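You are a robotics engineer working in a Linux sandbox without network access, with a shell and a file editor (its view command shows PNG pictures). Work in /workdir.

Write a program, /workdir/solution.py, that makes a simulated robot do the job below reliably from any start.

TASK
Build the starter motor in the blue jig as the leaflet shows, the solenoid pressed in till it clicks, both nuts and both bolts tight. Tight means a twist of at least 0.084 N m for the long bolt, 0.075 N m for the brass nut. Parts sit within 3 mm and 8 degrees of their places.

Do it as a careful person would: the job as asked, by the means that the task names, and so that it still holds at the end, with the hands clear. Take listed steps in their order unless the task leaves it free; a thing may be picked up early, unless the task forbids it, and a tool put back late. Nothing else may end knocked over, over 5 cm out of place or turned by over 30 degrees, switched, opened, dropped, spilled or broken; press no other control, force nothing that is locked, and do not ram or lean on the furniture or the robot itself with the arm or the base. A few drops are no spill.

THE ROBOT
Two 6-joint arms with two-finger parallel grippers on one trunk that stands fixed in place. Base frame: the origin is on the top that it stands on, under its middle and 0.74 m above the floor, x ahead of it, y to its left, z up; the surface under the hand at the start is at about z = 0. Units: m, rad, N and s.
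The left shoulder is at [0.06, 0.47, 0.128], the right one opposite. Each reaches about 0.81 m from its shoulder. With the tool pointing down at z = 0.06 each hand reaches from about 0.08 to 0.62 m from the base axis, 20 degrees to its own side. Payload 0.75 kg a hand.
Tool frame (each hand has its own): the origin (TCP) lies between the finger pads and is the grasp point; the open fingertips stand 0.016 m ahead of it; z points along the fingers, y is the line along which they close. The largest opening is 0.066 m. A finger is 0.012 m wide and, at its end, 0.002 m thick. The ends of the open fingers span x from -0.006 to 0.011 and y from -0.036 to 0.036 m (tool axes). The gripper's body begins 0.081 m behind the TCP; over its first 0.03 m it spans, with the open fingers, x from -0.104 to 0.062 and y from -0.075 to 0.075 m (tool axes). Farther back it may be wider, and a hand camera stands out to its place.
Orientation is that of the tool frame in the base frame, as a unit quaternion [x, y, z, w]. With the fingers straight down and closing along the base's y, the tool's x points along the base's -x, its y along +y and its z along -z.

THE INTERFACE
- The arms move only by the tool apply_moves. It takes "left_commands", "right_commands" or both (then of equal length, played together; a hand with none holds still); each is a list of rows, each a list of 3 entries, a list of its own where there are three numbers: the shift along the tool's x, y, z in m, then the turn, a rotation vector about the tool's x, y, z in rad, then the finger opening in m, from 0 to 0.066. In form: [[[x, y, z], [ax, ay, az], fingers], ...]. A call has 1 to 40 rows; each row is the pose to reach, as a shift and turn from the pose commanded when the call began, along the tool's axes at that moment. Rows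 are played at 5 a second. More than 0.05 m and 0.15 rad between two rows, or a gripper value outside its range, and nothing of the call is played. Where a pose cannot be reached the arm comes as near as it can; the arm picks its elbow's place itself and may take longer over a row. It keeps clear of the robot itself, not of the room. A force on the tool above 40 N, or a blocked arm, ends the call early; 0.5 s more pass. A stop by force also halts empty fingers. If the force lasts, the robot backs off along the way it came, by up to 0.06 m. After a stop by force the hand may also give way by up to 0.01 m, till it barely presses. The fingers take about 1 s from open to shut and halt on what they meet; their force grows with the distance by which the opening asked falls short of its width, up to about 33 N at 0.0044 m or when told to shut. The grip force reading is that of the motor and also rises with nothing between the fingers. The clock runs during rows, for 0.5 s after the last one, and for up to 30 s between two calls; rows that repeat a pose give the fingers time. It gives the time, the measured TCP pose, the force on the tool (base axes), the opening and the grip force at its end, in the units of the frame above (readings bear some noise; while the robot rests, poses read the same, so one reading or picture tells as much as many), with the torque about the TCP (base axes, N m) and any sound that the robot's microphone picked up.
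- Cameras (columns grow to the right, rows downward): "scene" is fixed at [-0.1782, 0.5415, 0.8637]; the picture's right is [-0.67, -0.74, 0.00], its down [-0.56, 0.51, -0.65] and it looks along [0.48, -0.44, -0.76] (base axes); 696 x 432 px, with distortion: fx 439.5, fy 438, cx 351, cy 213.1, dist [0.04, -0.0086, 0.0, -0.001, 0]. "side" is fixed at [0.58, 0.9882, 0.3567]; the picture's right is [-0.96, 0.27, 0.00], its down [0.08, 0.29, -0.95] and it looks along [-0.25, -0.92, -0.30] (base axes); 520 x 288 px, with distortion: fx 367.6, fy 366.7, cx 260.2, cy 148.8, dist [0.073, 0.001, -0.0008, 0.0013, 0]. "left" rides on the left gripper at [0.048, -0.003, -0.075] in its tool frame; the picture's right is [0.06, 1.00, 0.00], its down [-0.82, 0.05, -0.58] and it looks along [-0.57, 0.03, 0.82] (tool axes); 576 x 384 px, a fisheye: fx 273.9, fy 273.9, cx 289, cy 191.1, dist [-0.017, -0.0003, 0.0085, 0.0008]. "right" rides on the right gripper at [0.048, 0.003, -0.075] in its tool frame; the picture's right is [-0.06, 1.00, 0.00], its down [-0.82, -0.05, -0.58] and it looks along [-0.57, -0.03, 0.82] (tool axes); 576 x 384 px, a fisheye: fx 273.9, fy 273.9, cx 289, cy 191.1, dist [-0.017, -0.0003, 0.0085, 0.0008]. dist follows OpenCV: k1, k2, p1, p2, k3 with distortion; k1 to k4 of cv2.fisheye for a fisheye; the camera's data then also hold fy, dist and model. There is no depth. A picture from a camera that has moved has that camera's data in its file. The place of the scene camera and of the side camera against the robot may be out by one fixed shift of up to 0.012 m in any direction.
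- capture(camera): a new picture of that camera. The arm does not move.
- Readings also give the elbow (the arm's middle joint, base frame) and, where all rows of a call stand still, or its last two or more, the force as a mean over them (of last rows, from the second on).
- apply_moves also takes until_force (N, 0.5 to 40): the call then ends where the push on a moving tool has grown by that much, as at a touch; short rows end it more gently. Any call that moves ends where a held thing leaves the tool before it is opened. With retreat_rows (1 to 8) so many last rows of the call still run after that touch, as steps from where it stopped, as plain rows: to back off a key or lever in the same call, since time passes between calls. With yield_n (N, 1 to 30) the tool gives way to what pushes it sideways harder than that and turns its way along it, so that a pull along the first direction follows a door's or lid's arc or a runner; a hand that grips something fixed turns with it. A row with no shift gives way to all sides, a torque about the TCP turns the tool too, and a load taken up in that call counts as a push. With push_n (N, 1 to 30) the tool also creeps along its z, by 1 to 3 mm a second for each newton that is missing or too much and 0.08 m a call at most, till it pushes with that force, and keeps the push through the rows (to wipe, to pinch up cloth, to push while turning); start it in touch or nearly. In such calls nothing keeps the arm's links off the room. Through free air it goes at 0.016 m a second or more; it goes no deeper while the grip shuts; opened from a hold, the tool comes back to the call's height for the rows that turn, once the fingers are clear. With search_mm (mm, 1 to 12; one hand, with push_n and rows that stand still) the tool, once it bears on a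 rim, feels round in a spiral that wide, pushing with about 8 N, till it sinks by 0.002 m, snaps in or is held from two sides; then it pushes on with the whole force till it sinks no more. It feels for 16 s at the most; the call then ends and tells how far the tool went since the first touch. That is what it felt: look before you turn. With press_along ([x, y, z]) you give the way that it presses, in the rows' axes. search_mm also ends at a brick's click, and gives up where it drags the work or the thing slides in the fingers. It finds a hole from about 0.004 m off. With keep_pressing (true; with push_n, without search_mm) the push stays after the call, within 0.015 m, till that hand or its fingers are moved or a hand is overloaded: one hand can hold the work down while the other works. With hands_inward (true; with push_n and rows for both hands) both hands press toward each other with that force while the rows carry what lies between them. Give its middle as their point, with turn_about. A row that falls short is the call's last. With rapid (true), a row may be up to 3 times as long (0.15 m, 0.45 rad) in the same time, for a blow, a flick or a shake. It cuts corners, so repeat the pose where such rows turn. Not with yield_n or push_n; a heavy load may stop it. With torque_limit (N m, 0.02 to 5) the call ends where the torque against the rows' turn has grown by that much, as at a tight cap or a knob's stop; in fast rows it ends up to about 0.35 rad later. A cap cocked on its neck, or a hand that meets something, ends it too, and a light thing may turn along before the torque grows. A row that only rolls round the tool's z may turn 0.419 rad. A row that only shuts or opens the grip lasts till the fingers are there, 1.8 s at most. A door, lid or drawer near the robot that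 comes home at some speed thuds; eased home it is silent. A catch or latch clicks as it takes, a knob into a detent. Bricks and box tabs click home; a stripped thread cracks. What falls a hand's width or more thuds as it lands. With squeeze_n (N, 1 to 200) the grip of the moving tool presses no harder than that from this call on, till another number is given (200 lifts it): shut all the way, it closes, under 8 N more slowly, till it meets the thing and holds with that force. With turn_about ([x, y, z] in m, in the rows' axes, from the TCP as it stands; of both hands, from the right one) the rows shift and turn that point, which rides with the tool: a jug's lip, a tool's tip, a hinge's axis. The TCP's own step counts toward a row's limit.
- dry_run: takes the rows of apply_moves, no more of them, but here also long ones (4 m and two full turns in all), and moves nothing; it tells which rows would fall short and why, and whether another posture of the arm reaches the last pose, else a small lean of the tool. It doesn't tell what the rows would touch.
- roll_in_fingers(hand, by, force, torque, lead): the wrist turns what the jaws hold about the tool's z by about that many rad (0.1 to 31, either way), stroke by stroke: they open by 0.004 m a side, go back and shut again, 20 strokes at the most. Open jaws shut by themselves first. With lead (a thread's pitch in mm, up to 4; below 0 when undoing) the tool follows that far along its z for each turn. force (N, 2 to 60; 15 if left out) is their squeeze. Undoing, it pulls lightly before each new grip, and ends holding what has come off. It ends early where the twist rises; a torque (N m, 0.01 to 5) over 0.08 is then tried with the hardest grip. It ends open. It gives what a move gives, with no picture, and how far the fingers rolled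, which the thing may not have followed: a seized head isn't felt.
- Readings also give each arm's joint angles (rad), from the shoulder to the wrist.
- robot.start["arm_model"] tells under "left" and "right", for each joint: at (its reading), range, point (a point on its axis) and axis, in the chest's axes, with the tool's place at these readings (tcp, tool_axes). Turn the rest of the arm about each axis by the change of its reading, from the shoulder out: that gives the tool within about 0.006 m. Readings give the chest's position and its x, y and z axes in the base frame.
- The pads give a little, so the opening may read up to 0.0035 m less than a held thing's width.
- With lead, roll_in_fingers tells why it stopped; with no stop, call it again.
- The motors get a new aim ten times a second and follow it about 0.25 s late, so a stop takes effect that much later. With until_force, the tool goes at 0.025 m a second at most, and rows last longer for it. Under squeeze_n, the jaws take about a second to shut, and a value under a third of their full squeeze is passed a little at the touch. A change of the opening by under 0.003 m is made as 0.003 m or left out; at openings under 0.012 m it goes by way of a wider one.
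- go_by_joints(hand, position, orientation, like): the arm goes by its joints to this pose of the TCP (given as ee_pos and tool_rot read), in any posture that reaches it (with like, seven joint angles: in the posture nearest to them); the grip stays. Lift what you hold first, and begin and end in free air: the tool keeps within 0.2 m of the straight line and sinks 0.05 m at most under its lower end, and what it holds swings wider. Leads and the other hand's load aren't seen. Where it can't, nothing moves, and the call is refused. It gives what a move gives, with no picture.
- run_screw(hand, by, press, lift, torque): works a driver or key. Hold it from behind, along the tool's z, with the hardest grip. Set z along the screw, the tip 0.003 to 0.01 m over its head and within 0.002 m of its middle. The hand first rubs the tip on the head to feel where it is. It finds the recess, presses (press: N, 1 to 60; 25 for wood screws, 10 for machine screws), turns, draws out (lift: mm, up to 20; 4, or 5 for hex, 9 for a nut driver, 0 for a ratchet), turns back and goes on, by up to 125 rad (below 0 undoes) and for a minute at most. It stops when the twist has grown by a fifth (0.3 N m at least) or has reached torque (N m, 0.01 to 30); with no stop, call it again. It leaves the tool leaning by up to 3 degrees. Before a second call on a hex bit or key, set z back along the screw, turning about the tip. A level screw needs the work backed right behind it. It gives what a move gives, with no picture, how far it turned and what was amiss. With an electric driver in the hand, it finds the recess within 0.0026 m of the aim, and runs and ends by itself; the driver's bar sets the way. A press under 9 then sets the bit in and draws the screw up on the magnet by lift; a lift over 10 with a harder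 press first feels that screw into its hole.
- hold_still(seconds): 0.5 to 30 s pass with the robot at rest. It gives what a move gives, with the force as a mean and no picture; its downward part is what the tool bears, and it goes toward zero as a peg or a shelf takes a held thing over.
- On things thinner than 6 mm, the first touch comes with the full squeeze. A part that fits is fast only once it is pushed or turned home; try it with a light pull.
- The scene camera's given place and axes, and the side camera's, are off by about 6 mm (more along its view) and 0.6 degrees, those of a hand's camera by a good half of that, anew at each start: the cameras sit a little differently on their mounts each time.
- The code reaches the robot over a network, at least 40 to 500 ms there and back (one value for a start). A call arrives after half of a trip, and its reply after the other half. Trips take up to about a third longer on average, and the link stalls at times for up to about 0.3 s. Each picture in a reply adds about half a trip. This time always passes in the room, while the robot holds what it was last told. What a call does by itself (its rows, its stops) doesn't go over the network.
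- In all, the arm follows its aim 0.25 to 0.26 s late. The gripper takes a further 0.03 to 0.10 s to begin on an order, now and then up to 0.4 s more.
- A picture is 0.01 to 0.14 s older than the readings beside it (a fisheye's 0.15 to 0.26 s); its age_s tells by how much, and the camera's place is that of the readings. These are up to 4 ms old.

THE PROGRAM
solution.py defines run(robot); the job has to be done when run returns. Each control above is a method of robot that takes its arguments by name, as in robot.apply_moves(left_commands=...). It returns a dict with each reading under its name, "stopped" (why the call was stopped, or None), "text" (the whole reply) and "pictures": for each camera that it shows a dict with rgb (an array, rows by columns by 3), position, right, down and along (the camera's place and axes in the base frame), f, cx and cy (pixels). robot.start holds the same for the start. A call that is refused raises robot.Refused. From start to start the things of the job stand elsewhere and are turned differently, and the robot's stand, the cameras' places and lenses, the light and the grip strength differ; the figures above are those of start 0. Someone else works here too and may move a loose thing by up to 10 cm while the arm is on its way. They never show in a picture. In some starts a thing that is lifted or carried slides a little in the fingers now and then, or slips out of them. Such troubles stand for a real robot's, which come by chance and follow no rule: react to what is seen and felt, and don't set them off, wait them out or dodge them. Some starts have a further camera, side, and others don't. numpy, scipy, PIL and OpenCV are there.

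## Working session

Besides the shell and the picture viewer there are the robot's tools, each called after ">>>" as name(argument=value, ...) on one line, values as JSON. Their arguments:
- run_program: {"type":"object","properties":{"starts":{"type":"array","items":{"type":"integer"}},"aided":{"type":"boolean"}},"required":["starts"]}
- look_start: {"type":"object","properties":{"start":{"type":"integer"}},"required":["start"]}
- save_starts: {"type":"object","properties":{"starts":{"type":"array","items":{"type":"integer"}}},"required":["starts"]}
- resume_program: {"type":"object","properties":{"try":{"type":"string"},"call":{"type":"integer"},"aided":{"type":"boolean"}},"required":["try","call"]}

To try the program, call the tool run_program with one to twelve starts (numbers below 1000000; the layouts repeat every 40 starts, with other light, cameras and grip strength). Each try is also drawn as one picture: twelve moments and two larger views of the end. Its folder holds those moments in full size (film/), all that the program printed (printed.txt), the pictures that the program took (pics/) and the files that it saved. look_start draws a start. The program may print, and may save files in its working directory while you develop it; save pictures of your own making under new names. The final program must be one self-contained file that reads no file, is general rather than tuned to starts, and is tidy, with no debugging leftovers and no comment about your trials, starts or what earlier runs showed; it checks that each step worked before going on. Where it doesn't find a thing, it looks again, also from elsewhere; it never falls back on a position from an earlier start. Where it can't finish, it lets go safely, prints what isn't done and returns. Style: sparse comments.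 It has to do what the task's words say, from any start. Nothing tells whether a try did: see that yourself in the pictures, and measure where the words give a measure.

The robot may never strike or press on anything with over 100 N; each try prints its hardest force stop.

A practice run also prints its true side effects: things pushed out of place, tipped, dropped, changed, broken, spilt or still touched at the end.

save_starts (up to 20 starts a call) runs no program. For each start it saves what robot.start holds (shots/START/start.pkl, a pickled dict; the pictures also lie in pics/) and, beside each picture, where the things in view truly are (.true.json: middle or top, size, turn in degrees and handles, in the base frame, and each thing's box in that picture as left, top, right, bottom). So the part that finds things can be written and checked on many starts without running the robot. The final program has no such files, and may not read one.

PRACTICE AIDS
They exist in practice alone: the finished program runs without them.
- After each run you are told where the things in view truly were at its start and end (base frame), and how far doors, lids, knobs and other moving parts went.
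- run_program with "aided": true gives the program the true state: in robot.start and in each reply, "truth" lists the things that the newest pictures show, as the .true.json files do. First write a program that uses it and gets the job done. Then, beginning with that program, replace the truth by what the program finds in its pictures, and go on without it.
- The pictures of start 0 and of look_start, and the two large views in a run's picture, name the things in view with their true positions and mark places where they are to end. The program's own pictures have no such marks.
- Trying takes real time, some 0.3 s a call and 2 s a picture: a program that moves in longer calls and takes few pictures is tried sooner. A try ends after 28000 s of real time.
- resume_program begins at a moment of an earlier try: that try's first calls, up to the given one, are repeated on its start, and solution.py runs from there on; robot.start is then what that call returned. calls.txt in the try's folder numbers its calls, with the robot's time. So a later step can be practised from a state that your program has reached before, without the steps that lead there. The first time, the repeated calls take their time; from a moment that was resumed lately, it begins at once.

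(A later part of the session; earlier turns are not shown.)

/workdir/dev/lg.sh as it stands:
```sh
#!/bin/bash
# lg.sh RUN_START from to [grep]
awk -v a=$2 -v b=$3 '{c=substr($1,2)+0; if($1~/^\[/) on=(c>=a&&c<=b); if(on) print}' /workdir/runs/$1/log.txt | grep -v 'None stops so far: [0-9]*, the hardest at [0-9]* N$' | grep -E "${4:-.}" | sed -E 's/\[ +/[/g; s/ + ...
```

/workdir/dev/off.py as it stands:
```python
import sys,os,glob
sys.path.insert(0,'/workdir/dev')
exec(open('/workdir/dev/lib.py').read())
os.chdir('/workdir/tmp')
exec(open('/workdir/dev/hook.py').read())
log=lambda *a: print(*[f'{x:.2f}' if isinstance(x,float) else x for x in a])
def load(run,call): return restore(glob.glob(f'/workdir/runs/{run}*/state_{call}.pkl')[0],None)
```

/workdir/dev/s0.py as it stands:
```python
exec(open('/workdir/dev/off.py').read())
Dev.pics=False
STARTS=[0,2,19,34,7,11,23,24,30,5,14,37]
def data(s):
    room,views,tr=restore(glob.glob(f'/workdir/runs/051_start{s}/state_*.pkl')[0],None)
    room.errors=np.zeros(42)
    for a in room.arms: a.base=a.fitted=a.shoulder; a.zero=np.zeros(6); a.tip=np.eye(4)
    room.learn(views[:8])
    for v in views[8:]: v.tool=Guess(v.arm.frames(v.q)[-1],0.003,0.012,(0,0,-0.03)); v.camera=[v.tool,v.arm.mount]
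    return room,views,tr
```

```bash
cd /workdir; cat src/l_job.py src/j_screws.py; cat dev/hook.py dev/x8.py
```

```text
# ---------------------------------------------------------------- the job

def seats():
    """The leaflet's steps."""
    return [
        Seat('nose', 'jig', (0, 0, 42.9), [19]),
        Seat('pinion', 'nose', (0, 0, -22.8), [97], drop=24),
        Seat('ring', 'nose', (0, 0, 55.6), [17], hides=['pinion']),
        Seat('carrier', 'nose', (0, 0, -1.1), [88, 66], drop=24),
        *[Seat('planet', 'carrier', (*pin, 64.7), [21], drop=9) for pin in PLANET_PINS],
        Seat('bearing', 'nose', (0, 0, 77.6), [9], slop=1.5, hides=['carrier', 'planet']),
        Seat('armature', 'nose', (0, 0, 63.6), [31]),
        Seat('barrel', 'nose', (0, 0, 67.6), [122, 26], hides=['ring', 'bearing']),
        Seat('plunger', 'nose', (*SIDE_BORE, 41.2), [31], drop=12),
        Seat('solenoid', 'nose', (*SIDE_BORE, 62), [31, 11], hides=['plunger']),
        Seat('brushes', 'nose', (0, 0, 157.6), [36, 20]),
        Seat('nut', 'solenoid', (*STUDS[0], 89.8), [14], drop=9),
        Seat('nut', 'solenoid', (*STUDS[1], 87), [16.8], drop=9),
        Seat('cover', 'nose', (0, 0, 157.4), [33, 15], hides=['armature']),
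        *[Seat('bolt', 'nose', (*ear, 63.9), [123, 45, 7], slop=2.2, through='cover') for ear in EARS]]


class Job:
    def __init__(self, robot):
        self.room, self.todo, self.placing = Room(robot), [], None
        self.fitter = Fitter(self.room)
        *parts, one, other = seats()
        self.catch = next(seat for seat in parts if seat.name == 'solenoid')
        for seat in parts:
            after = {'solenoid': ['click'], 'nut': ['tighten']}.get(seat.name, [])
            self.todo += [(action, seat) for action in ['place', *after]]
        self.todo += [('place', one), ('place', other), ('snug', other), ('tighten', one), ('tighten', other)]

    def work(self):
        if not self.room.things:
            survey(self.room, ['rack', 'pad', 'stand', *(seat.name for seat in seats())])
        while self.todo:
            action, seat = self.todo[0]
            checkpoint(self, action + ' ' + seat.name)
            getattr(self, action)(seat)
            self.todo.pop(0)
            self.mend()

    def mend(self):
        """Presses the solenoid in again if it was heard to pop out."""
        if not self.room.latched and ('click', self.catch) not in self.todo:
            self.click(self.catch)

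    def loose(self, seat):
        """The part to take next; it is looked for if it has got lost, and elsewhere if it can't be taken where it seems to be."""
        things = [t for t in self.room.named(seat.name) if not t.seated]
        thing = min(things, key=lambda t: (not t.lost, norm(t.middle - seat.on.middle)))
        thing.tries += 1
        thing.lost |= thing.tries == 5
        thing.misses += [thing.middle] * bool(thing.lost)
        if thing.lost and norm((thing.middle - seat.at(0)[:3, 3])[:2]) < 0.04:
            self.fitter.look_into(thing, seat)
        for way, shunned in zip(WAYS_OF_LOOKING, (thing.misses * (thing.tries == 5 or len(thing.misses) > 1), [])):
            if thing.lost:
                search(self.room, thing, way, shunned)
        return thing

    def carry(self, thing, seat, failed):
        """Takes a part to its seat or, where it has to be taken anew for that, to a free spot on the bench."""
        fitter, arm = self.fitter, self.room.holder
        if arm:
            fitter.withdraw(arm)
            plan, direct = Plan(self.room, thing, seat), True
        else:
            examine(self.room, thing)
            plan = Plan(self.room, thing, seat)
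            arm, k, way, direct = plan.pick(failed)
            failed.append((arm, k))
            fitter.take(arm, thing, plan.part.tools[k], plan.part.widths[k], *way)
        for _ in range(2 * direct):
            arm.forget()
            if way := plan.way_in(arm):
                try:
                    fitter.insert(arm, seat, *way)
                    fitter.inspect(thing, seat)
                    return
                except Trouble as trouble:
                    log('TROUBLE in insert', trouble)
                    if not arm.held:
                        raise
                    fitter.withdraw(arm)
        fitter.set_down(arm, Plan(self.room, thing, seat) if direct else plan)
        thing.examined = not direct and thing.name != 'carrier'
        failed.clear()

    def place(self, seat):
        seat.find_in(self.room)
        if seat is self.catch:
            self.room.sounds.clear()
        self.placing, failed, reason = seat, [], "it didn't stay there"
        for _ in range(12):
            try:
                thing = self.room.holder.held if self.room.holder else self.loose(seat)
                if thing.lost:
                    reason = "it wasn't found"
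                    break
                if not thing.seated:
                    self.carry(thing, seat, failed)
                if thing.seated:
                    seat.thing, seat.screwing = thing, None
                    for other in self.room.things:
                        other.covered |= other.name in seat.hides
                    return
            except Trouble as trouble:
                reason = trouble
                log('TROUBLE', trouble)
                dev_trouble(self)
            if seat.catches > 45:
                break
        raise Trouble(f"the {seat.name} couldn't be put in its place: {reason}")

    def click(self, seat):
        for attempt in range(5):
            if self.room.latched:
                seat.thing.T = shift(z=seat.at(-0.0012)[2, 3] - seat.thing.T[2, 3]) @ seat.thing.T
                return
            if attempt and not self.fitter.look_into(seat.thing, seat):
                self.place(seat)
            with contextlib.suppress(Trouble):
                self.fitter.click_in(seat.thing, seat.on)
        if not self.room.latched:
            raise Trouble("the solenoid didn't click")

    def snug(self, seat):
        """Leaves a bolt just short of home, so that the cover stays level while the other one is tightened."""
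        self.tighten(seat, 0.0018)

    def tighten(self, seat, short=0.0):
        """Runs a screw home; one that is gone, or whose thread hasn't caught, is put on anew."""
        reason = "it didn't come tight"
        for _ in range(16):
            screwing = seat.screwing = seat.screwing or Screwing(self.fitter, seat)
            try:
                if screwing.run(short):
                    return
            except Trouble as trouble:
                reason = trouble
                log('TROUBLE', trouble)
                dev_trouble(self)
            if screwing.misses > 4 or screwing.left <= -ENGAGED:
                if screwing.misses <= 4 and screwing.higher < 0.003:
                    break
                seat.thing.seated, seat.thing.lost, seat.thing.T = False, True, seat.at(0)
                self.place(seat)
        raise Trouble(f"a {seat.name} didn't run home: {reason}")

    def clear_away(self):
        """Sets down what is still held and takes both hands away."""
        for _ in range(2):
            with contextlib.suppress(Trouble):
                if arm := self.room.holder:
                    self.fitter.withdraw(arm)
                    self.fitter.set_down(arm, Plan(self.room, arm.held, self.placing))
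        for arm in self.room.arms:
            with contextlib.suppress(Trouble):
                if arm.held:
                    self.fitter.lower(arm, lambda z, T=arm.part: shift(z=z - T[2, 3]) @ T, 0)
                    self.fitter.let_go(arm, 0.01)
                self.room.rise(arm)
            with contextlib.suppress(Trouble):
                self.room.park(arm)


def run(robot):
    job = Job(robot)
    try:
        job.work()
        print('The starter motor is built.')
    except Trouble as trouble:
        print(f'Stopped: {trouble}. Not done:', ', '.join(f'{action} {seat.name}' for action, seat in job.todo))
    finally:
        job.clear_away()


# ---------------------------------------------------------------- nuts and bolts

class Thread:
    """A screw's pitch, the fingers' gap on its flats and on its flange, and the height for the fingertips, in mm."""

    def __init__(self, *sizes):
        self.pitch, self.flats, self.flange, self.hold = np.array(sizes) * MM


THREADS = {'nut': Thread(1.25, 12.3, 16.4, 4), 'bolt': Thread(0.8, 9.5, 12.9, 128.4)}
ENGAGED, LOOSE = 0.007, 0.0195
TWIST = 0.12


class Screwing:
    """Runs a screw down and tightens it with strokes of the wrist, telling its height by counting the turns."""

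    def __init__(self, fitter, seat):
        self.fitter, self.room, self.screw, self.seat = fitter, fitter.room, seat.thing, seat
        self.thread, self.arm, self.slant = THREADS[seat.name], None, None
        self.left, self.higher, self.stalls, self.misses = ENGAGED, 0.0, 0, 0

    @property
    def height(self):
        return max(self.left, 0) + self.higher

    @property
    def place(self):
        return shift(*self.seat.at(-ENGAGED)[:3, 3]) @ shift(z=self.height)

    def posture(self, arm, slant, back=0.0):
        """Joint angles that put the wrist's axis through the screw's flats."""
        flats = self.place @ shift(z=self.thread.hold + 0.002)
        return arm.solve(flats @ slant @ shift(z=0.002 - TIP - back - arm.tip[2, 3]) @ arm.tip)

    def window(self, arm, slant):
        """The best span for the wrist, one that keeps the fingers free and near level: its merit and both ends."""
        angles = np.linspace(-2.9, 2.9, 59)
        q = np.c_[np.tile(self.posture(arm, slant, 0.003)[:5], (len(angles), 1)), angles]
        free = np.min([self.room.clearance(arm, q, gap, 0.003, [self.screw], np.zeros((0, 4)))
                       for gap in (self.thread.flange, LOOSE)], 0)
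        rocking = np.abs(arm.frames(q)[-1][:, 2, 1])
        merit = np.minimum(np.minimum(free / 0.003, (0.33 - rocking) / 0.12), 1)
        return max((merit[i:j + 1].min() + 0.25 * np.log(j - i) - 0.003 * abs(angles[i] - arm.q[5]), angles[i], angles[j])
                   for i in range(len(angles)) for j in range(i + 6, min(i + 47, len(angles))))

    def choose_hand(self):
        """Takes the hand and the slant that have the best window with the least lean and a bent elbow."""
        tilts, ways = (a.ravel() for a in np.meshgrid(np.arange(0, 33, 2) * DEG, AZIMUTHS * DEG, indexing='ij'))
        slants, options = spin(2, ways) @ spin(1, tilts) @ spin(2, -ways) @ DOWN, []
        for arm in self.room.arms:
            arm.forget()
            q = np.array([self.posture(arm, slants, back) for back in (0, 0.015)]) * [1, 1, 1, 1, 1, 0]
            score = np.where(slack(q).min(0) > 0.02, -tilts - 2 * np.maximum(0.9 - q[0, :, 2], 0) ** 2, -np.inf)
            for _ in range(5):
                k = score.argmax()
                if np.isfinite(score[k]):
                    options.append((score[k] + 0.3 * self.window(arm, shift(z=-self.height) @ slants[k])[0], arm, slants[k]))
                score[slants[:, :3, 2] @ slants[k, :3, 2] > np.cos(4.5 * DEG)] = -np.inf
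        if not options:
            raise Trouble(f'neither hand can turn the {self.screw.name}')
        _, self.arm, self.slant = max(options, key=lambda option: option[0])
        log('driver', self.arm.name, lean_of(self.slant @ DOWN) / DEG, self.posture(self.arm, self.slant)[2], np.array(self.window(self.arm, self.slant)) * [10, 57, 57])

    def look(self):
        """Finds where the hand stands to the motor."""
        guess = Guess(self.place @ rz(heading(self.screw.T[:3, 0])), (0.0003, 0.0003, 0.002), (0.003, 0.003, 0.3))
        sights = self.fitter.study([View(self.arm)], {self.screw: [guess]}, self.seat.socket)
        log('  look', self.left / MM, self.higher / MM, tw(inv(self.place) @ guess.T)[:3], agreement(sights, self.screw), dev_screw(self.screw))
        self.screw.T = self.place @ rz(heading(guess.T[:3, 0]))
        if agreement(sights) < 0.25:
            self.arm.forget()
            raise Trouble("the motor isn't where it was")

    def centre(self):
        arm = self.arm
        for _ in range(6):
            q = np.r_[self.posture(arm, self.slant)[:5], arm.q[5]]
            miss = (arm.frames(q)[-1] - arm.tool)[:3, 3]
            log('  centre', miss / MM)
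            if norm(miss * [1, 1, 0.7]) < 0.001:
                break
            arm.follow([q], 0.03)

    def feel(self):
        """The fingers' gap tells whether they hold the flats, or are too low or too high for that."""
        gap, thread = self.arm.gap, self.thread
        if gap < thread.flats - 0.0012:
            self.higher, self.misses = max(self.higher - 0.0012, -0.0015 - max(self.left, 0)), self.misses + 1
            raise Trouble(f'the fingers came off the {self.screw.name}')
        if gap > thread.flange + 0.002:
            raise Trouble(f'the fingers met something beside the {self.screw.name}')
        self.misses, self.higher = 0, self.higher + 0.0004 if gap > thread.flange - 0.0009 else 0.96 * self.higher

    def open_fingers(self):
        for _ in range(2):
            if self.arm.gap < LOOSE - 0.0015 or self.arm.opening < LOOSE:
                self.arm.relax(LOOSE, squeeze_n=200)

    def twist_home(self, last):
        """Turns on slowly with the hardest grip; tells whether the twist stopped that twice running."""
        arm, stops = self.arm, 0
        arm.set_fingers(0, squeeze_n=200)
        while stops == 1 or not stops and arm.aimed[5] < last - 0.05:
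            stopped = arm.roll(min(max(last, arm.q[5] + 0.3), JOINT_HIGH[5] + 0.1), 0.04, TWIST)
            log('  tighten', bool(stopped), arm.q[5] / DEG, arm.gap / MM, arm.torque[2])
            self.feel()
            stops = stops + 1 if 'torque' in stopped else 0
        return stops == 2

    def stroke(self, short):
        """Takes the screw anew and turns it; tells whether it came tight."""
        arm, per_radian = self.arm, self.thread.pitch / (2 * np.pi)
        _, first, last = self.window(arm, self.slant)
        if arm.roll(first, 0.4, 0.12):
            raise Trouble('the open fingers caught on something')
        self.centre()
        last = min(last, first + (self.left - short) / per_radian + 0.1) if short else last
        near = self.left - (last - first) * per_radian < 0.0008
        arm.relax(0, squeeze_n=18 if near else 10)
        log('  grip', arm.gap / MM, arm.force)
        self.feel()
        start, stopped = arm.q[5], ''
        try:
            stopped = arm.roll(last, 0.12 if near else 0.4, 0.06)
            tight = 'torque' in stopped and self.twist_home(last)
        finally:
            share = 1 if arm.gap > self.thread.flats - 0.0012 else 0.7 if stopped else 0
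            self.left -= (arm.q[5] - start) * per_radian * share
        log('stroke', first / DEG, last / DEG, (arm.q[5] - start) / DEG, tight, arm.gap / MM, arm.force, self.left / MM, (arm.tool[2, 3] - TIP - self.place[2, 3] - self.thread.hold) / MM)
        self.feel()
        self.open_fingers()
        self.stalls = self.stalls + 1 if tight else 0
        return tight

    def run(self, short=0.0):
        """Tells whether the screw is home and tight, or as far short of that as asked."""
        self.choose_hand()
        arm, room = self.arm, self.room
        over = np.r_[self.posture(arm, self.slant, 0.015)[:5], self.window(arm, self.slant)[1]]
        room.make_way(arm, [over, np.r_[over[:5], over[5] + 2], np.r_[over[:5], over[5] + 4]])
        arm.set_fingers(LOOSE + 0.004)
        room.travel(arm, over)
        self.look()
        try:
            self.centre()
            arm.set_fingers(LOOSE)
            looked = np.inf
            while self.left > (short or -ENGAGED):
                if self.left < looked - 0.002:
                    self.look()
                    looked = self.left
                if self.stroke(short):
                    if self.left > 0.002 and self.stalls < 3:
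                        raise Trouble(f'the {self.screw.name} stalled early')
                    return True
            return bool(short)
        finally:
            self.open_fingers()
            self.fitter.back_off(arm, 0.025)
            self.screw.T = self.place @ rz(heading(self.screw.T[:3, 0]))


# ---- dev hooks
import pickle, time, os, sys, io, traceback
np.set_printoptions(precision=1, suppress=True, linewidth=170)
import collections
NAMES=collections.defaultdict(str,{'nose casting':'nose','pinion clutch':'pinion','ring gear':'ring','planet carrier':'carrier','planet gear':'planet','bearing plate':'bearing','armature':'armature','magnet barrel':'barrel','solenoid plunger':'plunger','brush plate':'brushes','brush cover':'cover','new solenoid':'solenoid','long bolt':'bolt','brass nut':'nut','square block':'pad','bolt block':'stand'})
class Dev: calls=0; t0=time.time(); simt=0; truth=[]; n=0; wait=0; log=None; pics=True; met=set(); all={}
def log(*a):
    if Dev.log is None: Dev.log=open('log.txt','a')
    print(f'[{Dev.calls} {Dev.simt:.0f}s]',*[f'{x:.2f}' if isinstance(x,float) else x for x in a],file=Dev.log,flush=True)
def tw(T): x=untwist(T); return np.r_[x[:3]/MM,x[3:]/DEG]
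class Proxy:
    def __init__(s,r): s._r=r; s.start=r.start; s.Refused=r.Refused; Dev.truth=r.start.get('truth',[])
    def __getattr__(s,n):
        f=getattr(s._r,n)
        def g(**k):
            if Dev.simt>globals().get('MAXTIME',1e9)+150 and not getattr(Dev,'halted',0): Dev.halted=1; raise Halt()
            t=time.time(); r=f(**k); Dev.wait+=time.time()-t; Dev.calls+=1; Dev.simt=r.get('time',Dev.simt)
            if r.get('truth'):
                Dev.truth=r['truth']
                for t in Dev.truth:
                    Dev.all[t['name'],tuple(t['centre'])]=t
                    if t['name'] not in Dev.met: Dev.met.add(t['name']); open('met.txt','a').write(str(t)+'\n')
            odd=[l for l in r['text'].split('\n') if ('short' in l or not l.startswith(('left_','right_','time','chest','left ','right '))) and l.strip() and 'stops so far' not in l and not l.startswith('stopped')]
            if r['stopped'] or (odd and n!='capture'): log('  reply',n,r['stopped'],' | '.join(odd)[:400])
            return r
        return g
class Pk(pickle.Pickler):
    def persistent_id(s,o):
        if isinstance(o,Proxy): return 'robot'
        if isinstance(o,Shape): return next(n[5:] for n in list(globals()) if n.startswith('make_') and n[5:] in Dev.shapes and shape_of(n[5:]) is o)
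        if isinstance(o,type) and o.__name__ in globals() and globals()[o.__name__] is o and o.__module__==Arm.__module__: return 'class:'+o.__name__
Dev.shapes={n[5:] for n in list(globals()) if n.startswith('make_') and n!='make_way'}
def checkpoint(obj,tag):
    with open(f'state_{Dev.calls}.pkl','wb') as f: Pk(f).dump((obj,Dev.calls))
    log('CHECKPOINT',tag,Dev.calls,f'real {time.time()-Dev.t0:.0f} wait {Dev.wait:.0f} cpu {time.process_time():.0f}')
def restore(path,robot):
    u=pickle.Unpickler(open(path,'rb')); 
    class U(pickle.Unpickler):
        def persistent_load(s,k): return robot if k=='robot' else globals()[k[6:]] if k.startswith('class:') else shape_of(k)
    obj,Dev.calls=U(open(path,'rb')).load()
    if isinstance(obj,tuple): return obj
    for a in obj.room.arms: a.__dict__.setdefault('pressing',False); a.__dict__.setdefault('ease',9.2)
    obj.__dict__.setdefault('clicked',None); obj.room.posts[obj.room.posts[:,3]==0.19,3]=0.175
    if not hasattr(obj.room,'sounds'):
        obj.room.sounds=[] if any(a=='click' for a,_ in obj.todo) else ['snap']
        for a in obj.room.arms: a.sounds=obj.room.sounds
        obj.catch=next((x for a,x in obj.todo if a=='click'),obj.clicked)
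    for t in obj.room.things: t.__dict__.setdefault('tries',0); t.__dict__.setdefault('misses',[])
    for _,x in obj.todo: x.__dict__.setdefault('screwing',None); x.__dict__.setdefault('catches',0); y=next(y for y in seats() if y.name==x.name); x.gates,x.slop,x.ways=y.gates,y.slop,y.ways
    return obj
def overlay(sights,tag):
    pics={}
    for s in sights: pics.setdefault(id(s.picture),[]).append(s)
    Dev.n+=1; out=[]
    for ss in pics.values():
        pic=ss[0].picture; im=cv2.resize((255*(pic.rgb/255.)**0.75).astype(np.uint8),None,fx=2,fy=2,interpolation=cv2.INTER_CUBIC)
        for s in ss:
            if len(s.k)<1: continue
            uv=((pic.pixels(apply(s.relative(),s.shape.points[s.k]))+0.25)*2).round().astype(int); uv=uv[((uv>=0)&(uv<pic.size*2-1)).all(1)]
            c=(255,0,0) if any(isinstance(l,Guess) for l in s.place) else (0,255,0)
            im[uv[:,1],uv[:,0]]=c; im[uv[:,1],uv[:,0]+1]=c; im[uv[:,1]+1,uv[:,0]]=c
        out.append(im[:768,:1152])
    if out: os.makedirs('ov',exist_ok=True); cv2.imwrite(f'ov/{Dev.calls:04d}_{Dev.n}{tag}.jpg',np.hstack(out)[:,:,::-1],[1,88])
_fit=fit
def fit(sights,guesses,*a,**k):
    _fit(sights,guesses,*a,**k)
    if Dev.pics: overlay(sights,'')
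_learn=Room.learn
def learn(self,views):
    _learn(self,views); r=np.array([tw(inv(v.arm.frames(v.q)[-1])@v.tool.T) for v in views]); log('learn',len(views),np.sqrt((r**2).mean(0)),'trunk',tw(twist(self.errors[36:]))[[0,1,5]])
Room.learn=learn
def truepose(t):
    sh=shape_of(NAMES[t['name']]); R=rz(t['yaw']*DEG)
    if t['name']=='brush plate': R=R@turn(-t['tilt']*DEG*np.cross(EZ,unit((*EYE,0))))
    return pose(t['centre'])@R@pose(-sh.middle)

_route=Room.route
def route(self,arm,goal,level,*a):
    t=time.process_time(); p=_route(self,arm,goal,level,*a)
    if arm.held: T=arm.frames(p)[-1]@arm.grip; log('route',level,len(p),'tilt',float(np.arccos(np.clip(T[:,2,2],-1,1)).max()/DEG),arm.q,goal,time.process_time()-t)
    return p
Room.route=route

WEIGH=True
def weigh(arm,T):
    if not WEIGH or PARTS[arm.held.name].weight<1: return
    fs=[]
    for z in (0.03,0.0,0.03,0.0): arm.go(shift(z=z)@T,0.06); fs.append(arm.force[2])
    log('weigh',arm.held.name,np.array(fs),np.mean(fs))

def dev_screw(s): return [(t['centre'][2],t['yaw']) for t in Dev.truth if NAMES[t['name']]==s.name and norm(t['centre']-s.middle)<0.016]

def dev_true(room,thing,T):
    n=[t for t in Dev.truth if t['name']=='nose casting']; mine=room.named('nose')
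    if n and mine and mine[0].seated: Dev.off=mine[0].middle-n[0]['centre']
    m=apply(T,thing.shape.middle)-getattr(Dev,'off',0)
    return [('est-true',(m-t['centre'])/MM,t['tilt'],round(lean_of(T)/DEG,1)) for t in Dev.truth if NAMES[t['name']]==thing.name and norm(t['centre']-m)<0.02]
Dev.tried=[]

_follow=Arm.follow
def follow(self,path,speed=0.2,free=True):
    r=dict(call=Dev.calls,name=self.name,q0=self.q,a0=self.aimed,sag=self.sag,play=self.play,doubt=self.doubt,load=self.load,free=free,speed=speed,adrift=self.adrift,tail=self._paced(np.array(path),speed)[-8:],held=self.held and self.held.name)
    whole=_follow(self,path,speed,free)
    r.update(whole=whole,q1=self.q,a1=self.aimed,force=self.force)
    with open('follow.pkl','ab') as f: pickle.dump(r,f)
    return whole
Arm.follow=follow

RESUME=None; PRE=''; STOP=0; MAXTROUBLE=99; MAXTIME=3600; SKIP=True
import resource
class Halt(Exception): pass
def dev_trouble(job):
    Dev.troubles=getattr(Dev,'troubles',0)+1
    if Dev.troubles>MAXTROUBLE or Dev.simt>MAXTIME: raise Halt()
def quiet(f):
    def g(*a,**k):
        was,Dev.pics=Dev.pics,False
        try: return f(*a,**k)
        finally: Dev.pics=was
    return g
survey,recognise,find_turn=quiet(survey),quiet(recognise),quiet(find_turn)
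def work(job):
    if not job.room.things: survey(job.room,['rack','pad','stand',*(seat.name for seat in seats())])
    skipped=[]
    while len(job.todo)>STOP:
        action,seat=job.todo[0]; checkpoint(job,f'{action} {seat.name} rss {resource.getrusage(0).ru_maxrss//1000}')
        try: getattr(job,action)(seat)
        except Halt: raise
        except Exception as t:
            print('FAILED',action,seat.name,'at',Dev.calls,t); log('FAILED',action,seat.name,t)
            if not isinstance(t,Trouble): traceback.print_exc(file=sys.stdout)
            if not SKIP or seat.name in ('nose','carrier','solenoid','cover') and action=='place' or Dev.simt>MAXTIME: raise Trouble('dev')
            arm=job.room.holder
            if arm: job.fitter.withdraw(arm); job.fitter.set_down(arm,Plan(job.room,arm.held,seat))
            job.todo=[job.todo[0]]+[x for x in job.todo[1:] if x[1] is not seat or action!='place']
        job.todo.pop(0); job.mend()
        log('TRUTH',[(t['name'],t['centre'],t['yaw'],t['tilt']) for t in Dev.truth if NAMES[t['name']] in (seat.name,seat.socket.name)])
    checkpoint(job,'end')
def run(robot):
    robot=Proxy(robot)
    try:
        job=restore(RESUME,robot) if RESUME else Job(robot)
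        room=job.room; exec(PRE)
        try: work(job); print('built',round(Dev.simt))
        except (Trouble,Halt) as t: print('stopped',t,round(Dev.simt),len(job.todo))
        if not STOP: job.clear_away()
    except Exception: traceback.print_exc(file=sys.stdout)
```

```bash
cd /workdir; W=190 dev/lg.sh 066_start1004 705 752; ls runs/066_start1004 | head -50; cat tmp/t2.py; sed -n 738,750p runs/066_start1004/calls.txt | cut -c1-250
```

```text
[709 1125s] study l[0.5 -0.2 -0.2] 0.67 r[-0.9 -0.3 0.9] 0.61 motor [-0. 0.4]
[709 1125s] inspect solenoid [0.6 0.6 0.6 -0. 0. 0.1] 0.59 0.62
[709 1125s] TRUTH [('nose casting', [0.324, 0.055, 0.079], -90.0, 0), ('new solenoid', [0.325, 0.006, 0.154], -90.0, 0)]
[709 1125s] CHECKPOINT click solenoid rss 363 709 real 1383 wait 1010 cpu 168
[712 1135s] study l[0.2 0.6 -0.1] 0.72 motor [-0.1 -0.9]
[715 1138s] study l[0. -0.1 0.1] 0.73 motor [0.1 0.1]
[717 1142s] poise -0.48 [0.1 -2.3 -2.3 -0.1 0.1 -0.1]
[719 1146s] hold [0.4 -10.9 22.9] [0.3 -0.7 -0.1 -3.3 0.4 2.9]
[722 1150s] study r[0.2 -0.2 -0.2] 0.62 motor [0.1 0.4]
[727 1156s] study r[0.1 -0.2 0.1] 0.62 motor [0.1 0.3]
[732 1164s] poise -0.48 [-0.5 -0.1 -1.9 0.1 0.2 -0.2]
[734 1168s] push 14 [-3.1 0.4 16.2] [-0.4 -2.9 -0.5 0. ]
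[735 1170s] push 20 [-4.9 0. 21. ] [-0.9 -3.4 -0.6 0. ]
[736 1172s] push 24 [2.4 13. 34. ] [-1. -2.9 -0.9 0. ]
[737 1174s] reply apply_moves stopped in row 8 (right hand): the force on the tool passed its limit at 43 N (the readings are from after the stop); the commanded pose is now the measured one
[737 1174s] push 28 [-0.6 0.6 -0.1] [0.3 -2.1 -1.1 0. ]
[747 1195s] TRUTH [('nose casting', [0.229, -0.013, 0.05], -4.0, 101), ('new solenoid', [0.271, -0.089, 0.029], -4.0, 101)]
[747 1195s] CHECKPOINT place brushes rss 363 747 real 1558 wait 1184 cpu 170
calls.txt
film
film.png
follow.pkl
log.txt
met.txt
ov
pics
printed.txt
solution.py
state_135.pkl
state_1634.pkl
state_183.pkl
state_223.pkl
state_280.pkl
state_322.pkl
state_354.pkl
state_397.pkl
state_454.pkl
state_488.pkl
state_567.pkl
state_601.pkl
state_709.pkl
state_747.pkl
state_95.pkl
import sys; sys.argv=['x']
exec(open('/workdir/dev/off.py').read())
np.set_printoptions(precision=2)
import re
for run in ('066_start1004','066_start1023','066_start1009','066_start1024'):
    call=int(re.search(r'CHECKPOINT click solenoid rss \d+ (\d+)',open(f'/workdir/runs/{run}/log.txt').read()).group(1))
    job=load(run,call); room=job.room; L,R=room.arms; sol=room.named('solenoid')[0]; nose=room.named('nose')[0]; level=pose(axes=nose.T[:3,:3])
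    def choose(arm,spot,turns,costs,slants):
        ends = apply(turns, [(PAD - PAD_HALF, 0, TIP), (PAD + PAD_HALF, 0, TIP)])
        share = 0.5 + 0.5 * np.tanh((ends[:, 0, 2:] - ends[:, 1, 2:]) / 0.001)
        tools = turns.copy(); tools[:, :3, 3] = spot - ends[:, 0] - share * (ends[:, 1] - ends[:, 0]); arm.forget()
        score = rate(room, arm, tools, np.zeros(len(tools)), 0.02, [(0.004, 0, 0)])[0] - costs
        for k in np.argsort(-score)[:4]:
            T=tools[k]; q=arm.solve(T); hp=apply(T,hand_points(0)[0])
            print(run[-4:],arm.name,slants[k],round(score[k],2),'z',T[:3,2],'y',T[:3,1],'q',q,{t.name:round(t.shape.distance(apply(inv(t.T),hp),0.05).min()/MM,1) for t in room.things if t.seated and not t.covered}, 'moment',moment(q,0).round(1))
    slants = [(a, t, r) for a in range(-30, 31, 15) for t in (35, 45, 55) for r in (90, 270)]
    turns = np.array([level @ rz(a * DEG) @ ry(-t * DEG) @ rz(r * DEG) @ DOWN for a, t, r in slants])
    choose(L,apply(nose.T, (-0.0425, 0, 0.0192)),turns,0,slants)
    slants = [(a, t, r) for t in (0, 10, 20, 30) for a in range(0, 360 if t else 1, 30) for r in range(0, 360, 90)]
    turns = np.array([level @ turn(t * DEG * np.r_[polar(1, a), 0]) @ rz(r * DEG) @ DOWN for a, t, r in slants])
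    choose(R,apply(sol.T, (-0.003, 0, 0.0758)),turns,np.array(slants)[:, 1] / 50,slants)
738 1176.9 s apply_moves
739 1179.1 s apply_moves
740 1180.7 s apply_moves
741 1183.1 s apply_moves
742 1185.1 s apply_moves
743 1187.4 s apply_moves
744 1189.7 s apply_moves
745 1191.7 s apply_moves
746 1193.6 s apply_moves
747 1195.4 s apply_moves
748 1197.9 s apply_moves
749 1199.7 s apply_moves
750 1202.7 s apply_moves
```

```bash
cd /workdir; for r in runs/06[0-6]*; do echo == $r; grep -h -E "  push|  hold|poise" $r/log.txt 2>/dev/null| cut -c1-120; done | head -150; grep -n "def make_nose" -A22 src/c_models.py; grep -n "def make_solenoid" -A16 src/c_models.py; grep -n "def make_jig" -A16 src/c_models.py
```

```text
== runs/060_start173
== runs/061_start173
== runs/062_start182
[666 995s] poise -0.47 [-0.3 -1.8 -2.5  0.   0.2 -0.1]
[668 1000s]   hold [-1.3 -7.7 24. ] [ 1.3 -1.  -0.7 -3.9 -0.2  3.4]
[681 1021s] poise -0.14 [-0.3 -0.7 -2.7  0.2 -0.1 -0. ]
[683 1025s]   push 14 [-2.4 -2.4 14.9] [-0.3 -0.2 -0.4  0. ]
[684 1028s]   push 20 [-1.   0.  24.5] [-0.7  0.1 -1.2  0. ]
== runs/062_start185
[840 1388s] poise -0.47 [-0.  -1.4 -2.4 -0.   0.1 -0.3]
[842 1392s]   hold [-0.7 -9.3 24.1] [ 0.7 -0.8 -0.4 -4.3 -0.1  3.5]
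[854 1414s] poise -0.16 [-0.  -0.4 -2.9  0.   0.2 -0. ]
[856 1418s]   push 14 [ 0.7  1.8 16.4] [ 0.3 -0.5 -0.2  0. ]
[857 1420s]   push 20 [ 0.3  3.2 25.6] [-0.3 -0.2 -0.8  0. ]
[984 1610s] poise -0.47 [ 0.6 -2.5 -2.5  0.1  0.1  0.2]
[986 1614s]   hold [ 1.1 -9.4 22.9] [ 1.2 -0.4 -0.8 -4.1  0.   3.2]
[995 1627s] poise -0.77 [ 0.7 -0.9 -2.7  0.1 -0.1 -0.1]
[997 1631s]   push 14 [-0.7  0.7 15.4] [-0.7 -1.1 -0.3  0. ]
[998 1633s]   push 20 [ 5.8  7.8 26.3] [-0.6 -1.3 -1.   0. ]
== runs/062_start186
[623 940s] poise -0.48 [-0.  -1.5 -2.9  0.   0.  -0.2]
[625 943s]   hold [  1.7 -11.   22.5] [ 0.5 -1.2 -0.1 -3.5 -0.1  3.7]
[638 962s] poise -0.13 [ 0.6 -0.9 -3.2  0.2  0.2  0. ]
[640 966s]   push 14 [ 0.1 -1.5 15. ] [-0.  -0.4 -0.1  0. ]
[641 968s]   push 20 [ 0.9  2.1 26.3] [-0.  -0.5 -1.2  0. ]
== runs/062_start189
[612 834s] poise -0.48 [ 0.  -2.3 -2.1  0.1 -0.1 -0.1]
[614 837s]   hold [ 0.5 -8.1 23. ] [ 2.1  0.4 -1.7 -3.8 -0.4  3.6]
[625 854s] poise -0.09 [-0.6  0.  -3.8  0.  -0.  -0.1]
[627 857s]   push 14 [-0.1 -0.1 15.7] [-0.4 -0.4 -0.2  0. ]
[628 860s]   push 20 [-2.6 -1.7 21.1] [-0.6 -0.2 -1.4  0. ]
== runs/062_start190
[642 1018s] poise -0.47 [-0.2 -2.2 -2.7  0.2  0.2  0.1]
[644 1022s]   hold [ 0.9 -9.2 25.5] [ 2.  -0.6 -0.9 -4.1 -0.   3.4]
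[653 1039s] poise -0.10 [ 0.3  0.1 -2.3  0.2 -0.1 -0.1]
[655 1042s]   push 14 [ 0.3 -0.7 19. ] [-0.2 -0.7 -0.   0. ]
[656 1045s]   push 20 [-0.7  1.1 25.8] [-1.2 -1.  -0.9  0. ]
== runs/062_start191
[703 900s] poise -0.48 [-0.3 -2.1 -2.3 -0.3 -0.3 -0.1]
[705 903s]   hold [  3.1 -11.9  23.3] [ 1.1 -1.1 -0.5 -4.1 -0.1  3.5]
[716 919s] poise -0.11 [ 0.  -0.1 -3.1 -0.   0.1  0.1]
[718 923s]   push 14 [-2.2 -3.3 15.2] [ 0.2 -0.5  0.1  0. ]
[719 925s]   push 20 [ 1.2  1.6 25.8] [ 0.2  0.1 -0.8  0. ]
== runs/062_start192
[890 1282s] poise -0.48 [-0.9 -1.9 -2.7  0.1 -0.1 -0.1]
[892 1285s]   hold [ 1.4 -7.4 22.7] [ 1.4 -0.4 -0.7 -3.7 -0.2  3.2]
[903 1299s] poise -0.17 [ 0.  -0.1 -3.6 -0.1  0.   0.1]
[905 1303s]   push 14 [-2.2 -2.7 15. ] [ 0.   0.  -0.2  0. ]
[906 1305s]   push 20 [-1.8 -2.8 21.7] [-0.2  0.  -1.   0. ]
== runs/062_start193
[1621 2158s] poise -0.48 [-0.3 -2.3 -2.4  0.2 -0.2  0.3]
[1623 2162s]   hold [ 1.5 -9.  26.3] [ 0.6 -1.1 -0.1 -3.6  0.4  3.1]
[1640 2185s] poise -0.50 [-0.2  0.4 -1.   0.   0.1  0. ]
[1642 2188s]   push 14 [ 1.1  6.5 18.8] [-0.1 -2.9 -0.5  0. ]
[1643 2191s]   push 20 [-1.   5.5 26.4] [-0.4 -3.1 -0.2  0. ]
[1644 2193s]   push 24 [-1.9  5.1 29.1] [-0.5 -3.3 -0.3  0. ]
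[1645 2195s]   push 28 [-0.2 -0.7  0.2] [-1.5 -3.  -0.1  0. ]
[1646 2197s]   push 32 [1.4 3.6 5.1] [-0.9 -9.7 -3.3  0. ]
== runs/062_start194
[690 941s] poise -0.48 [-0.6 -1.7 -2.   0.1  0.1  0.1]
[692 944s]   hold [  3.7 -11.5  24.1] [ 1.5 -1.3 -0.8 -4.  -0.3  3.5]
[706 961s] poise -0.14 [ 0.6 -0.4 -3.7  0.1  0.2  0. ]
[708 964s]   push 14 [-1.6 -2.1 16. ] [ 0.2 -0.3 -0.4  0. ]
[709 966s]   push 20 [ 1.9  3.2 28.3] [-0.4  0.2 -1.   0. ]
== runs/063_start193
== runs/064_start185
[807 1314s] poise -0.47 [ 0.8 -1.9 -1.8 -0.1  0.1 -0.1]
[809 1317s]   hold [ 1.4 -9.3 25.2] [ 0.3 -1.1  0.3 -3.9 -0.4  3.4]
[822 1339s] poise -0.11 [-0.3 -0.5 -2.9  0.1 -0.2 -0.2]
[824 1343s]   push 14 [-1.3 -2.2 14.4] [ 0.3 -0.8 -0.7  0. ]
[825 1345s]   push 20 [ 1.4  3.9 26.2] [-0.6  0.1 -1.3  0. ]
== runs/064_start194
[743 967s] poise -0.47 [-0.5 -1.3 -1.6 -0.3  0.1  0.1]
[745 970s]   hold [  1.7 -10.6  24.4] [ 1.1 -0.8 -1.1 -4.1 -0.2  3.4]
[761 989s] poise -0.13 [-0.4 -0.6 -3.4  0.3 -0.1  0.3]
[763 993s]   push 14 [ 2.1  2.4 19.2] [-0.3 -0.5 -0.3  0. ]
[764 995s]   push 20 [-2.6 -3.2 19.4] [-0.4  0.1 -1.4  0. ]
== runs/064_start195
[768 1343s] poise -0.48 [ 0.7 -2.8 -1.9  0.   0.1  0. ]
[770 1347s]   hold [ 0.7 -9.4 22.6] [ 0.8 -0.2 -1.1 -3.8 -0.5  3.8]
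[781 1367s] poise -0.14 [-0.3 -0.4 -2.4  0.1  0.1  0.2]
[783 1372s]   push 14 [-0.3  0.1 17.2] [-0.1 -0.9 -0.2  0. ]
[784 1374s]   push 20 [-1.  -1.7 23.1] [-0.8 -0.8 -1.3  0. ]
== runs/064_start196
[631 881s] poise -0.48 [-0.  -2.3 -2.1  0.1  0.  -0.3]
[633 884s]   hold [-0.1 -8.6 20. ] [ 1.1 -0.9 -0.5 -3.8 -0.5  3.8]
[648 906s] poise -0.12 [ 0.6 -0.6 -2.7  0.3  0.2 -0. ]
[650 909s]   push 14 [-0.6 -1.6 15.6] [-0.2 -1.  -0.   0. ]
[651 912s]   push 20 [ 0.   1.1 26.7] [-1.2 -1.1 -0.9  0. ]
== runs/064_start198
[699 1042s] poise -0.48 [ 0.2 -1.5 -1.8 -0.  -0.1 -0.3]
[701 1046s]   hold [ 2.5 -7.5 15.5] [ 0.4  0.6 -1.  -1.4 -0.2  2.6]
[711 1059s] poise -0.15 [-0.7  0.  -2.7 -0.1  0.1  0.1]
[713 1062s]   push 14 [-2.5 -2.9 14.5] [ 0.  -0.4 -0.3  0. ]
[714 1065s]   push 20 [ 2.3  4.1 27.1] [-0.5 -0.5 -1.3  0. ]
== runs/064_start199
[726 1028s] poise -0.48 [ 0.3 -1.6 -2.5  0.   0.  -0.2]
[728 1032s]   hold [ 1.  -5.6 16.5] [ 0.5 -0.5 -0.2 -1.2 -0.4  2.6]
[738 1049s] poise -0.09 [-0.4  0.4 -2.5  0.3  0.2  0.1]
[740 1052s]   push 14 [-2.6 -2.  16.5] [ 0.1 -0.  -0.2  0. ]
[741 1054s]   push 20 [ 0.3 -0.7 25.3] [-0.5 -0.2 -1.3  0. ]
== runs/064_start203
[696 944s] poise -0.48 [-0.  -1.7 -1.8  0.1  0.2  0.1]
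[698 947s]   hold [ 2.  -9.2 24.6] [ 1.1 -0.6 -0.8 -4.  -0.6  3.3]
[707 962s] poise -0.12 [ 0.7  0.3 -2.3 -0.1  0.3  0.1]
[709 965s]   push 14 [-0.9 -1.  14.9] [-0.3 -0.5 -0.3  0. ]
[710 968s]   push 20 [ 1.7  1.8 24.3] [ 0.   0.1 -1.1  0. ]
== runs/064_start215
[661 846s] poise -0.48 [ 0.4 -2.7 -1.8  0.1  0.2  0.3]
[663 850s]   hold [ 2.  -9.9 22.6] [ 1.3  0.1 -1.2 -4.1 -0.1  3.3]
[679 871s] poise -0.15 [-0.9 -0.2 -2.2  0.1 -0.2 -0. ]
[681 875s]   push 14 [ 0.8  0.7 17.2] [-0.  -0.6 -0.1  0. ]
[682 877s]   push 20 [-1.8 -1.5 22.5] [-0.  -0.2 -0.9  0. ]
== runs/064_start220
[1401 2239s] poise -0.48 [-0.4 -2.8 -2.6 -0.   0.   0.1]
[1403 2242s]   hold [ 1.7 -8.6 24.6] [ 1.6 -0.3 -1.  -4.1 -0.3  3.1]
[1418 2264s] poise -0.12 [ 0.7 -0.4 -2.2 -0.   0.3  0. ]
[1420 2267s]   push 14 [-1.3 -2.4 15.4] [ 0.5 -0.8 -0.2  0. ]
[1421 2269s]   push 20 [-2.2 -3.3 20.5] [-0.3 -0.4 -1.1  0. ]
== runs/065_start220
== runs/066_start1001
[721 1115s] poise -0.48 [ 0.1 -1.6 -2.2  0.1  0.   0. ]
[723 1118s]   hold [-2.3 -8.9 24.6] [ 1.  -1.2 -0.  -4.  -0.1  3.2]
[733 1137s] poise -0.15 [ 3.3 -5.2 -3.9  1.9  1.  -0.1]
[757 1181s] poise -0.48 [-0.5 -1.9 -1.9 -0.3  0.2 -0.1]
[759 1185s]   hold [ 1.1 -9.9 24.8] [ 0.4 -0.9 -0.2 -4.  -0.3  3.3]
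[769 1197s] poise -0.14 [ 0.5  0.3 -2.7 -0.1  0.1 -0. ]
[771 1201s]   push 14 [-1.1 -0.1 16.3] [ 0.2 -0.4 -0.2  0. ]
[772 1203s]   push 20 [ 0.  -0.3 24.5] [-0.9 -0.4 -1.1  0. ]
== runs/066_start1002
== runs/066_start1004
[717 1142s] poise -0.48 [ 0.1 -2.3 -2.3 -0.1  0.1 -0.1]
[719 1146s]   hold [  0.4 -10.9  22.9] [ 0.3 -0.7 -0.1 -3.3  0.4  2.9]
[732 1164s] poise -0.48 [-0.5 -0.1 -1.9  0.1  0.2 -0.2]
[734 1168s]   push 14 [-3.1  0.4 16.2] [-0.4 -2.9 -0.5  0. ]
[735 1170s]   push 20 [-4.9  0.  21. ] [-0.9 -3.4 -0.6  0. ]
[736 1172s]   push 24 [ 2.4 13.  34. ] [-1.  -2.9 -0.9  0. ]
[737 1174s]   push 28 [-0.6  0.6 -0.1] [ 0.3 -2.1 -1.1  0. ]
== runs/066_start1007
[813 1429s] poise -0.48 [ 0.  -2.7 -2.2  0.1 -0.  -0.1]
[815 1433s]   hold [ 0.8 -7.8 24.2] [ 1.2  0.8 -1.3 -4.  -0.2  3.2]
[829 1458s] poise -0.15 [-0.7 -0.2 -2.5  0.  -0.1 -0.1]
[831 1462s]   push 14 [ 0.6  1.7 15.7] [ 0.1 -0.5 -0.5  0. ]
[832 1465s]   push 20 [ 2.3  3.7 26.6] [-0.1  0.4 -1.4  0. ]
== runs/066_start1009
[647 988s] poise -0.48 [-0.3 -2.1 -3.1  0.1 -0.2 -0.1]
[649 992s]   hold [-1.8 -5.8 25.4] [ 1.5  0.7 -1.7 -4.3  0.1  4. ]
[662 1009s] poise -0.12 [ 0.4 -0.9 -2.5  0.1  0.1 -0.1]
[664 1013s]   push 14 [-0.3 -0.7 15.4] [-0.2 -0.2 -0.7  0. ]
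[665 1015s]   push 20 [ 2.6  3.5 22.3] [ 0.1  0.8 -1.7  0. ]
39:def make_nose():
40-    return Shape([
41-        tube(STEEL, 24.7, 0, 12), plate(STEEL, [(0, 0, 39.9), *[(x, y, 11.2) for x, y in PINS]], 12, 19.3),
42-        tube(STEEL, 35.1, 19.3, 56.2), plate(STEEL, [(0, 0, 36.8), (*SIDE_BORE, 29)], 56.2, 66.5),
43-        *[plate(STEEL, [(x, y, 7.8), (x, y * 0.75, 10.9)], 56.2, 66.5) for x, y in EARS],
44-        tube(STEEL, 23.6, 40.1, 56.2, at=SIDE_BORE), tube(STEEL, 1.8, 66.5, 70.8, at=(84.9, 0)),
45-        Turned(CUT, [(0, 0), (16.7, 0), (16.7, 31.5), (22, 31.5), (26.8, 29.8), (26.8, 53.5), (30.5, 53.5),
46-                     (30.5, 66.5), (0, 66.5)]),
47-        tube(CUT, 15.2, 57.6, 66.5, at=SIDE_BORE), tube(CUT, 11.8, 41.2, 57.6, at=SIDE_BORE),
48-        *[tube(CUT, 4.9, 12, 19.3, at=at) for at in PINS], *[tube(CUT, 3.5, 56.2, 66.5, at=at) for at in EARS]])
49-
50-
51-def make_pinion():
52-    return Shape([
53-        tube(DARK, 11.3, 0, 24.8), tube(DARK, 7.8, 24.8, 32.1),
54-        Turned(OLIVE, [(0, 32.1), (15.8, 32.1), (19.6, 35.2), (19.6, 55.8), (18.1, 58.3), (0, 58.3)]),
55-        tube(STEEL, 12.9, 58.3, 76),
56-        Turned(CUT, [(0, 0), (5.9, 0), (5.9, 73.5), (8, 76), (0, 76)])], 1.5, 0.7)
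57-
58-
59-def make_ring():
60-    return Shape([
61-        tube(CREAM, 30, 0, 25), tube(CUT, 27.4, 22, 25), tube(CUT, 24.2, 4.2, 22),
98:def make_solenoid():
99-    return Shape([
100-        tube(STEEL, 14.4, 0, 6.3, 11.5),
101-        Turned(GOLD, [(0, 6.3), (26.4 - 1, 6.3), (26.4, 6.3 + 1), (26.4, 62.6), (24.8, 64.8), (0, 64.8)]),
102-        Turned(DARK, [(0, 64.8), (24.8, 64.8), (24.8, 74.1), (23.4, 75.8), (0, 75.8)]),
103-        *[tube(DARK, 7.7, 75.8, 79.4, at=at) for at in STUDS],
104-        *[Turned(COPPER, [(0, 79.4), (3.9, 79.4), (3.9, 96), (2.7, 97.7), (0, 97.7)], at) for at in STUDS],
105-        block(BRASS, 12.8, 12.8 + 1, -3, 3, 75.8, 84.7), tube(CUT, 2.3, 6.3, 11, at=(21.1, 0))], 1.5, 0.7,
106-        paint=prism(WHITE, [polar(r, a) for r in (24, 40) for a in (-135, -45)], 41, 61.5))
107-
108-
109-def make_brushes():
110-    holders = ((OLIVE, 45), (DARK, 135), (OLIVE, 225), (DARK, 315))
111-    pigtail = [(21.8, -0.5, 11.9), (21.6, 9.3, 14.8), (13.8, 21.6, 3.7)]
112-    return Shape([
113-        tube(OLIVE, 32.8, 0, 2.8, 15.2), tube(DARK, 29.6, -4.2, 0, 26),
114-        *[block(stuff, 16.8, 27.8, -5.8, 5.8, 2.8, 11.9, degrees=angle) for stuff, angle in holders],
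30:def make_jig():
31-    return Shape([
32-        block(BLUE, -94.8, 105, -65.9, 60, 0, 7.8, rounded=7.9),
33-        block(BLUE, -65.5, 59.9, -49.4, -40.1, 7.8, 46.3), block(BLUE, -65.5, 59.9, 34.4, 43.7, 7.8, 46.3),
34-        block(BLUE, -69.7, 63.9, -55.9, 48.1, 46.3, 53.7, rounded=6), tube(CUT, 28.3, 46.3, 53.7),
35-        *[Turned(STEEL, [(0, 53.7), (4, 53.7), (4, 59.6), (2.4, 62.4), (0, 62.4)], at) for at in PINS],
36-        *[tube(STEEL, 6.8, 7.8, 9, at=(x, y)) for x in (-83, 93.2) for y in (-54.1, 48.1)]], 3, 1.5)
37-
38-
39-def make_nose():
40-    return Shape([
41-        tube(STEEL, 24.7, 0, 12), plate(STEEL, [(0, 0, 39.9), *[(x, y, 11.2) for x, y in PINS]], 12, 19.3),
42-        tube(STEEL, 35.1, 19.3, 56.2), plate(STEEL, [(0, 0, 36.8), (*SIDE_BORE, 29)], 56.2, 66.5),
43-        *[plate(STEEL, [(x, y, 7.8), (x, y * 0.75, 10.9)], 56.2, 66.5) for x, y in EARS],
44-        tube(STEEL, 23.6, 40.1, 56.2, at=SIDE_BORE), tube(STEEL, 1.8, 66.5, 70.8, at=(84.9, 0)),
45-        Turned(CUT, [(0, 0), (16.7, 0), (16.7, 31.5), (22, 31.5), (26.8, 29.8), (26.8, 53.5), (30.5, 53.5),
46-                     (30.5, 66.5), (0, 66.5)]),
```

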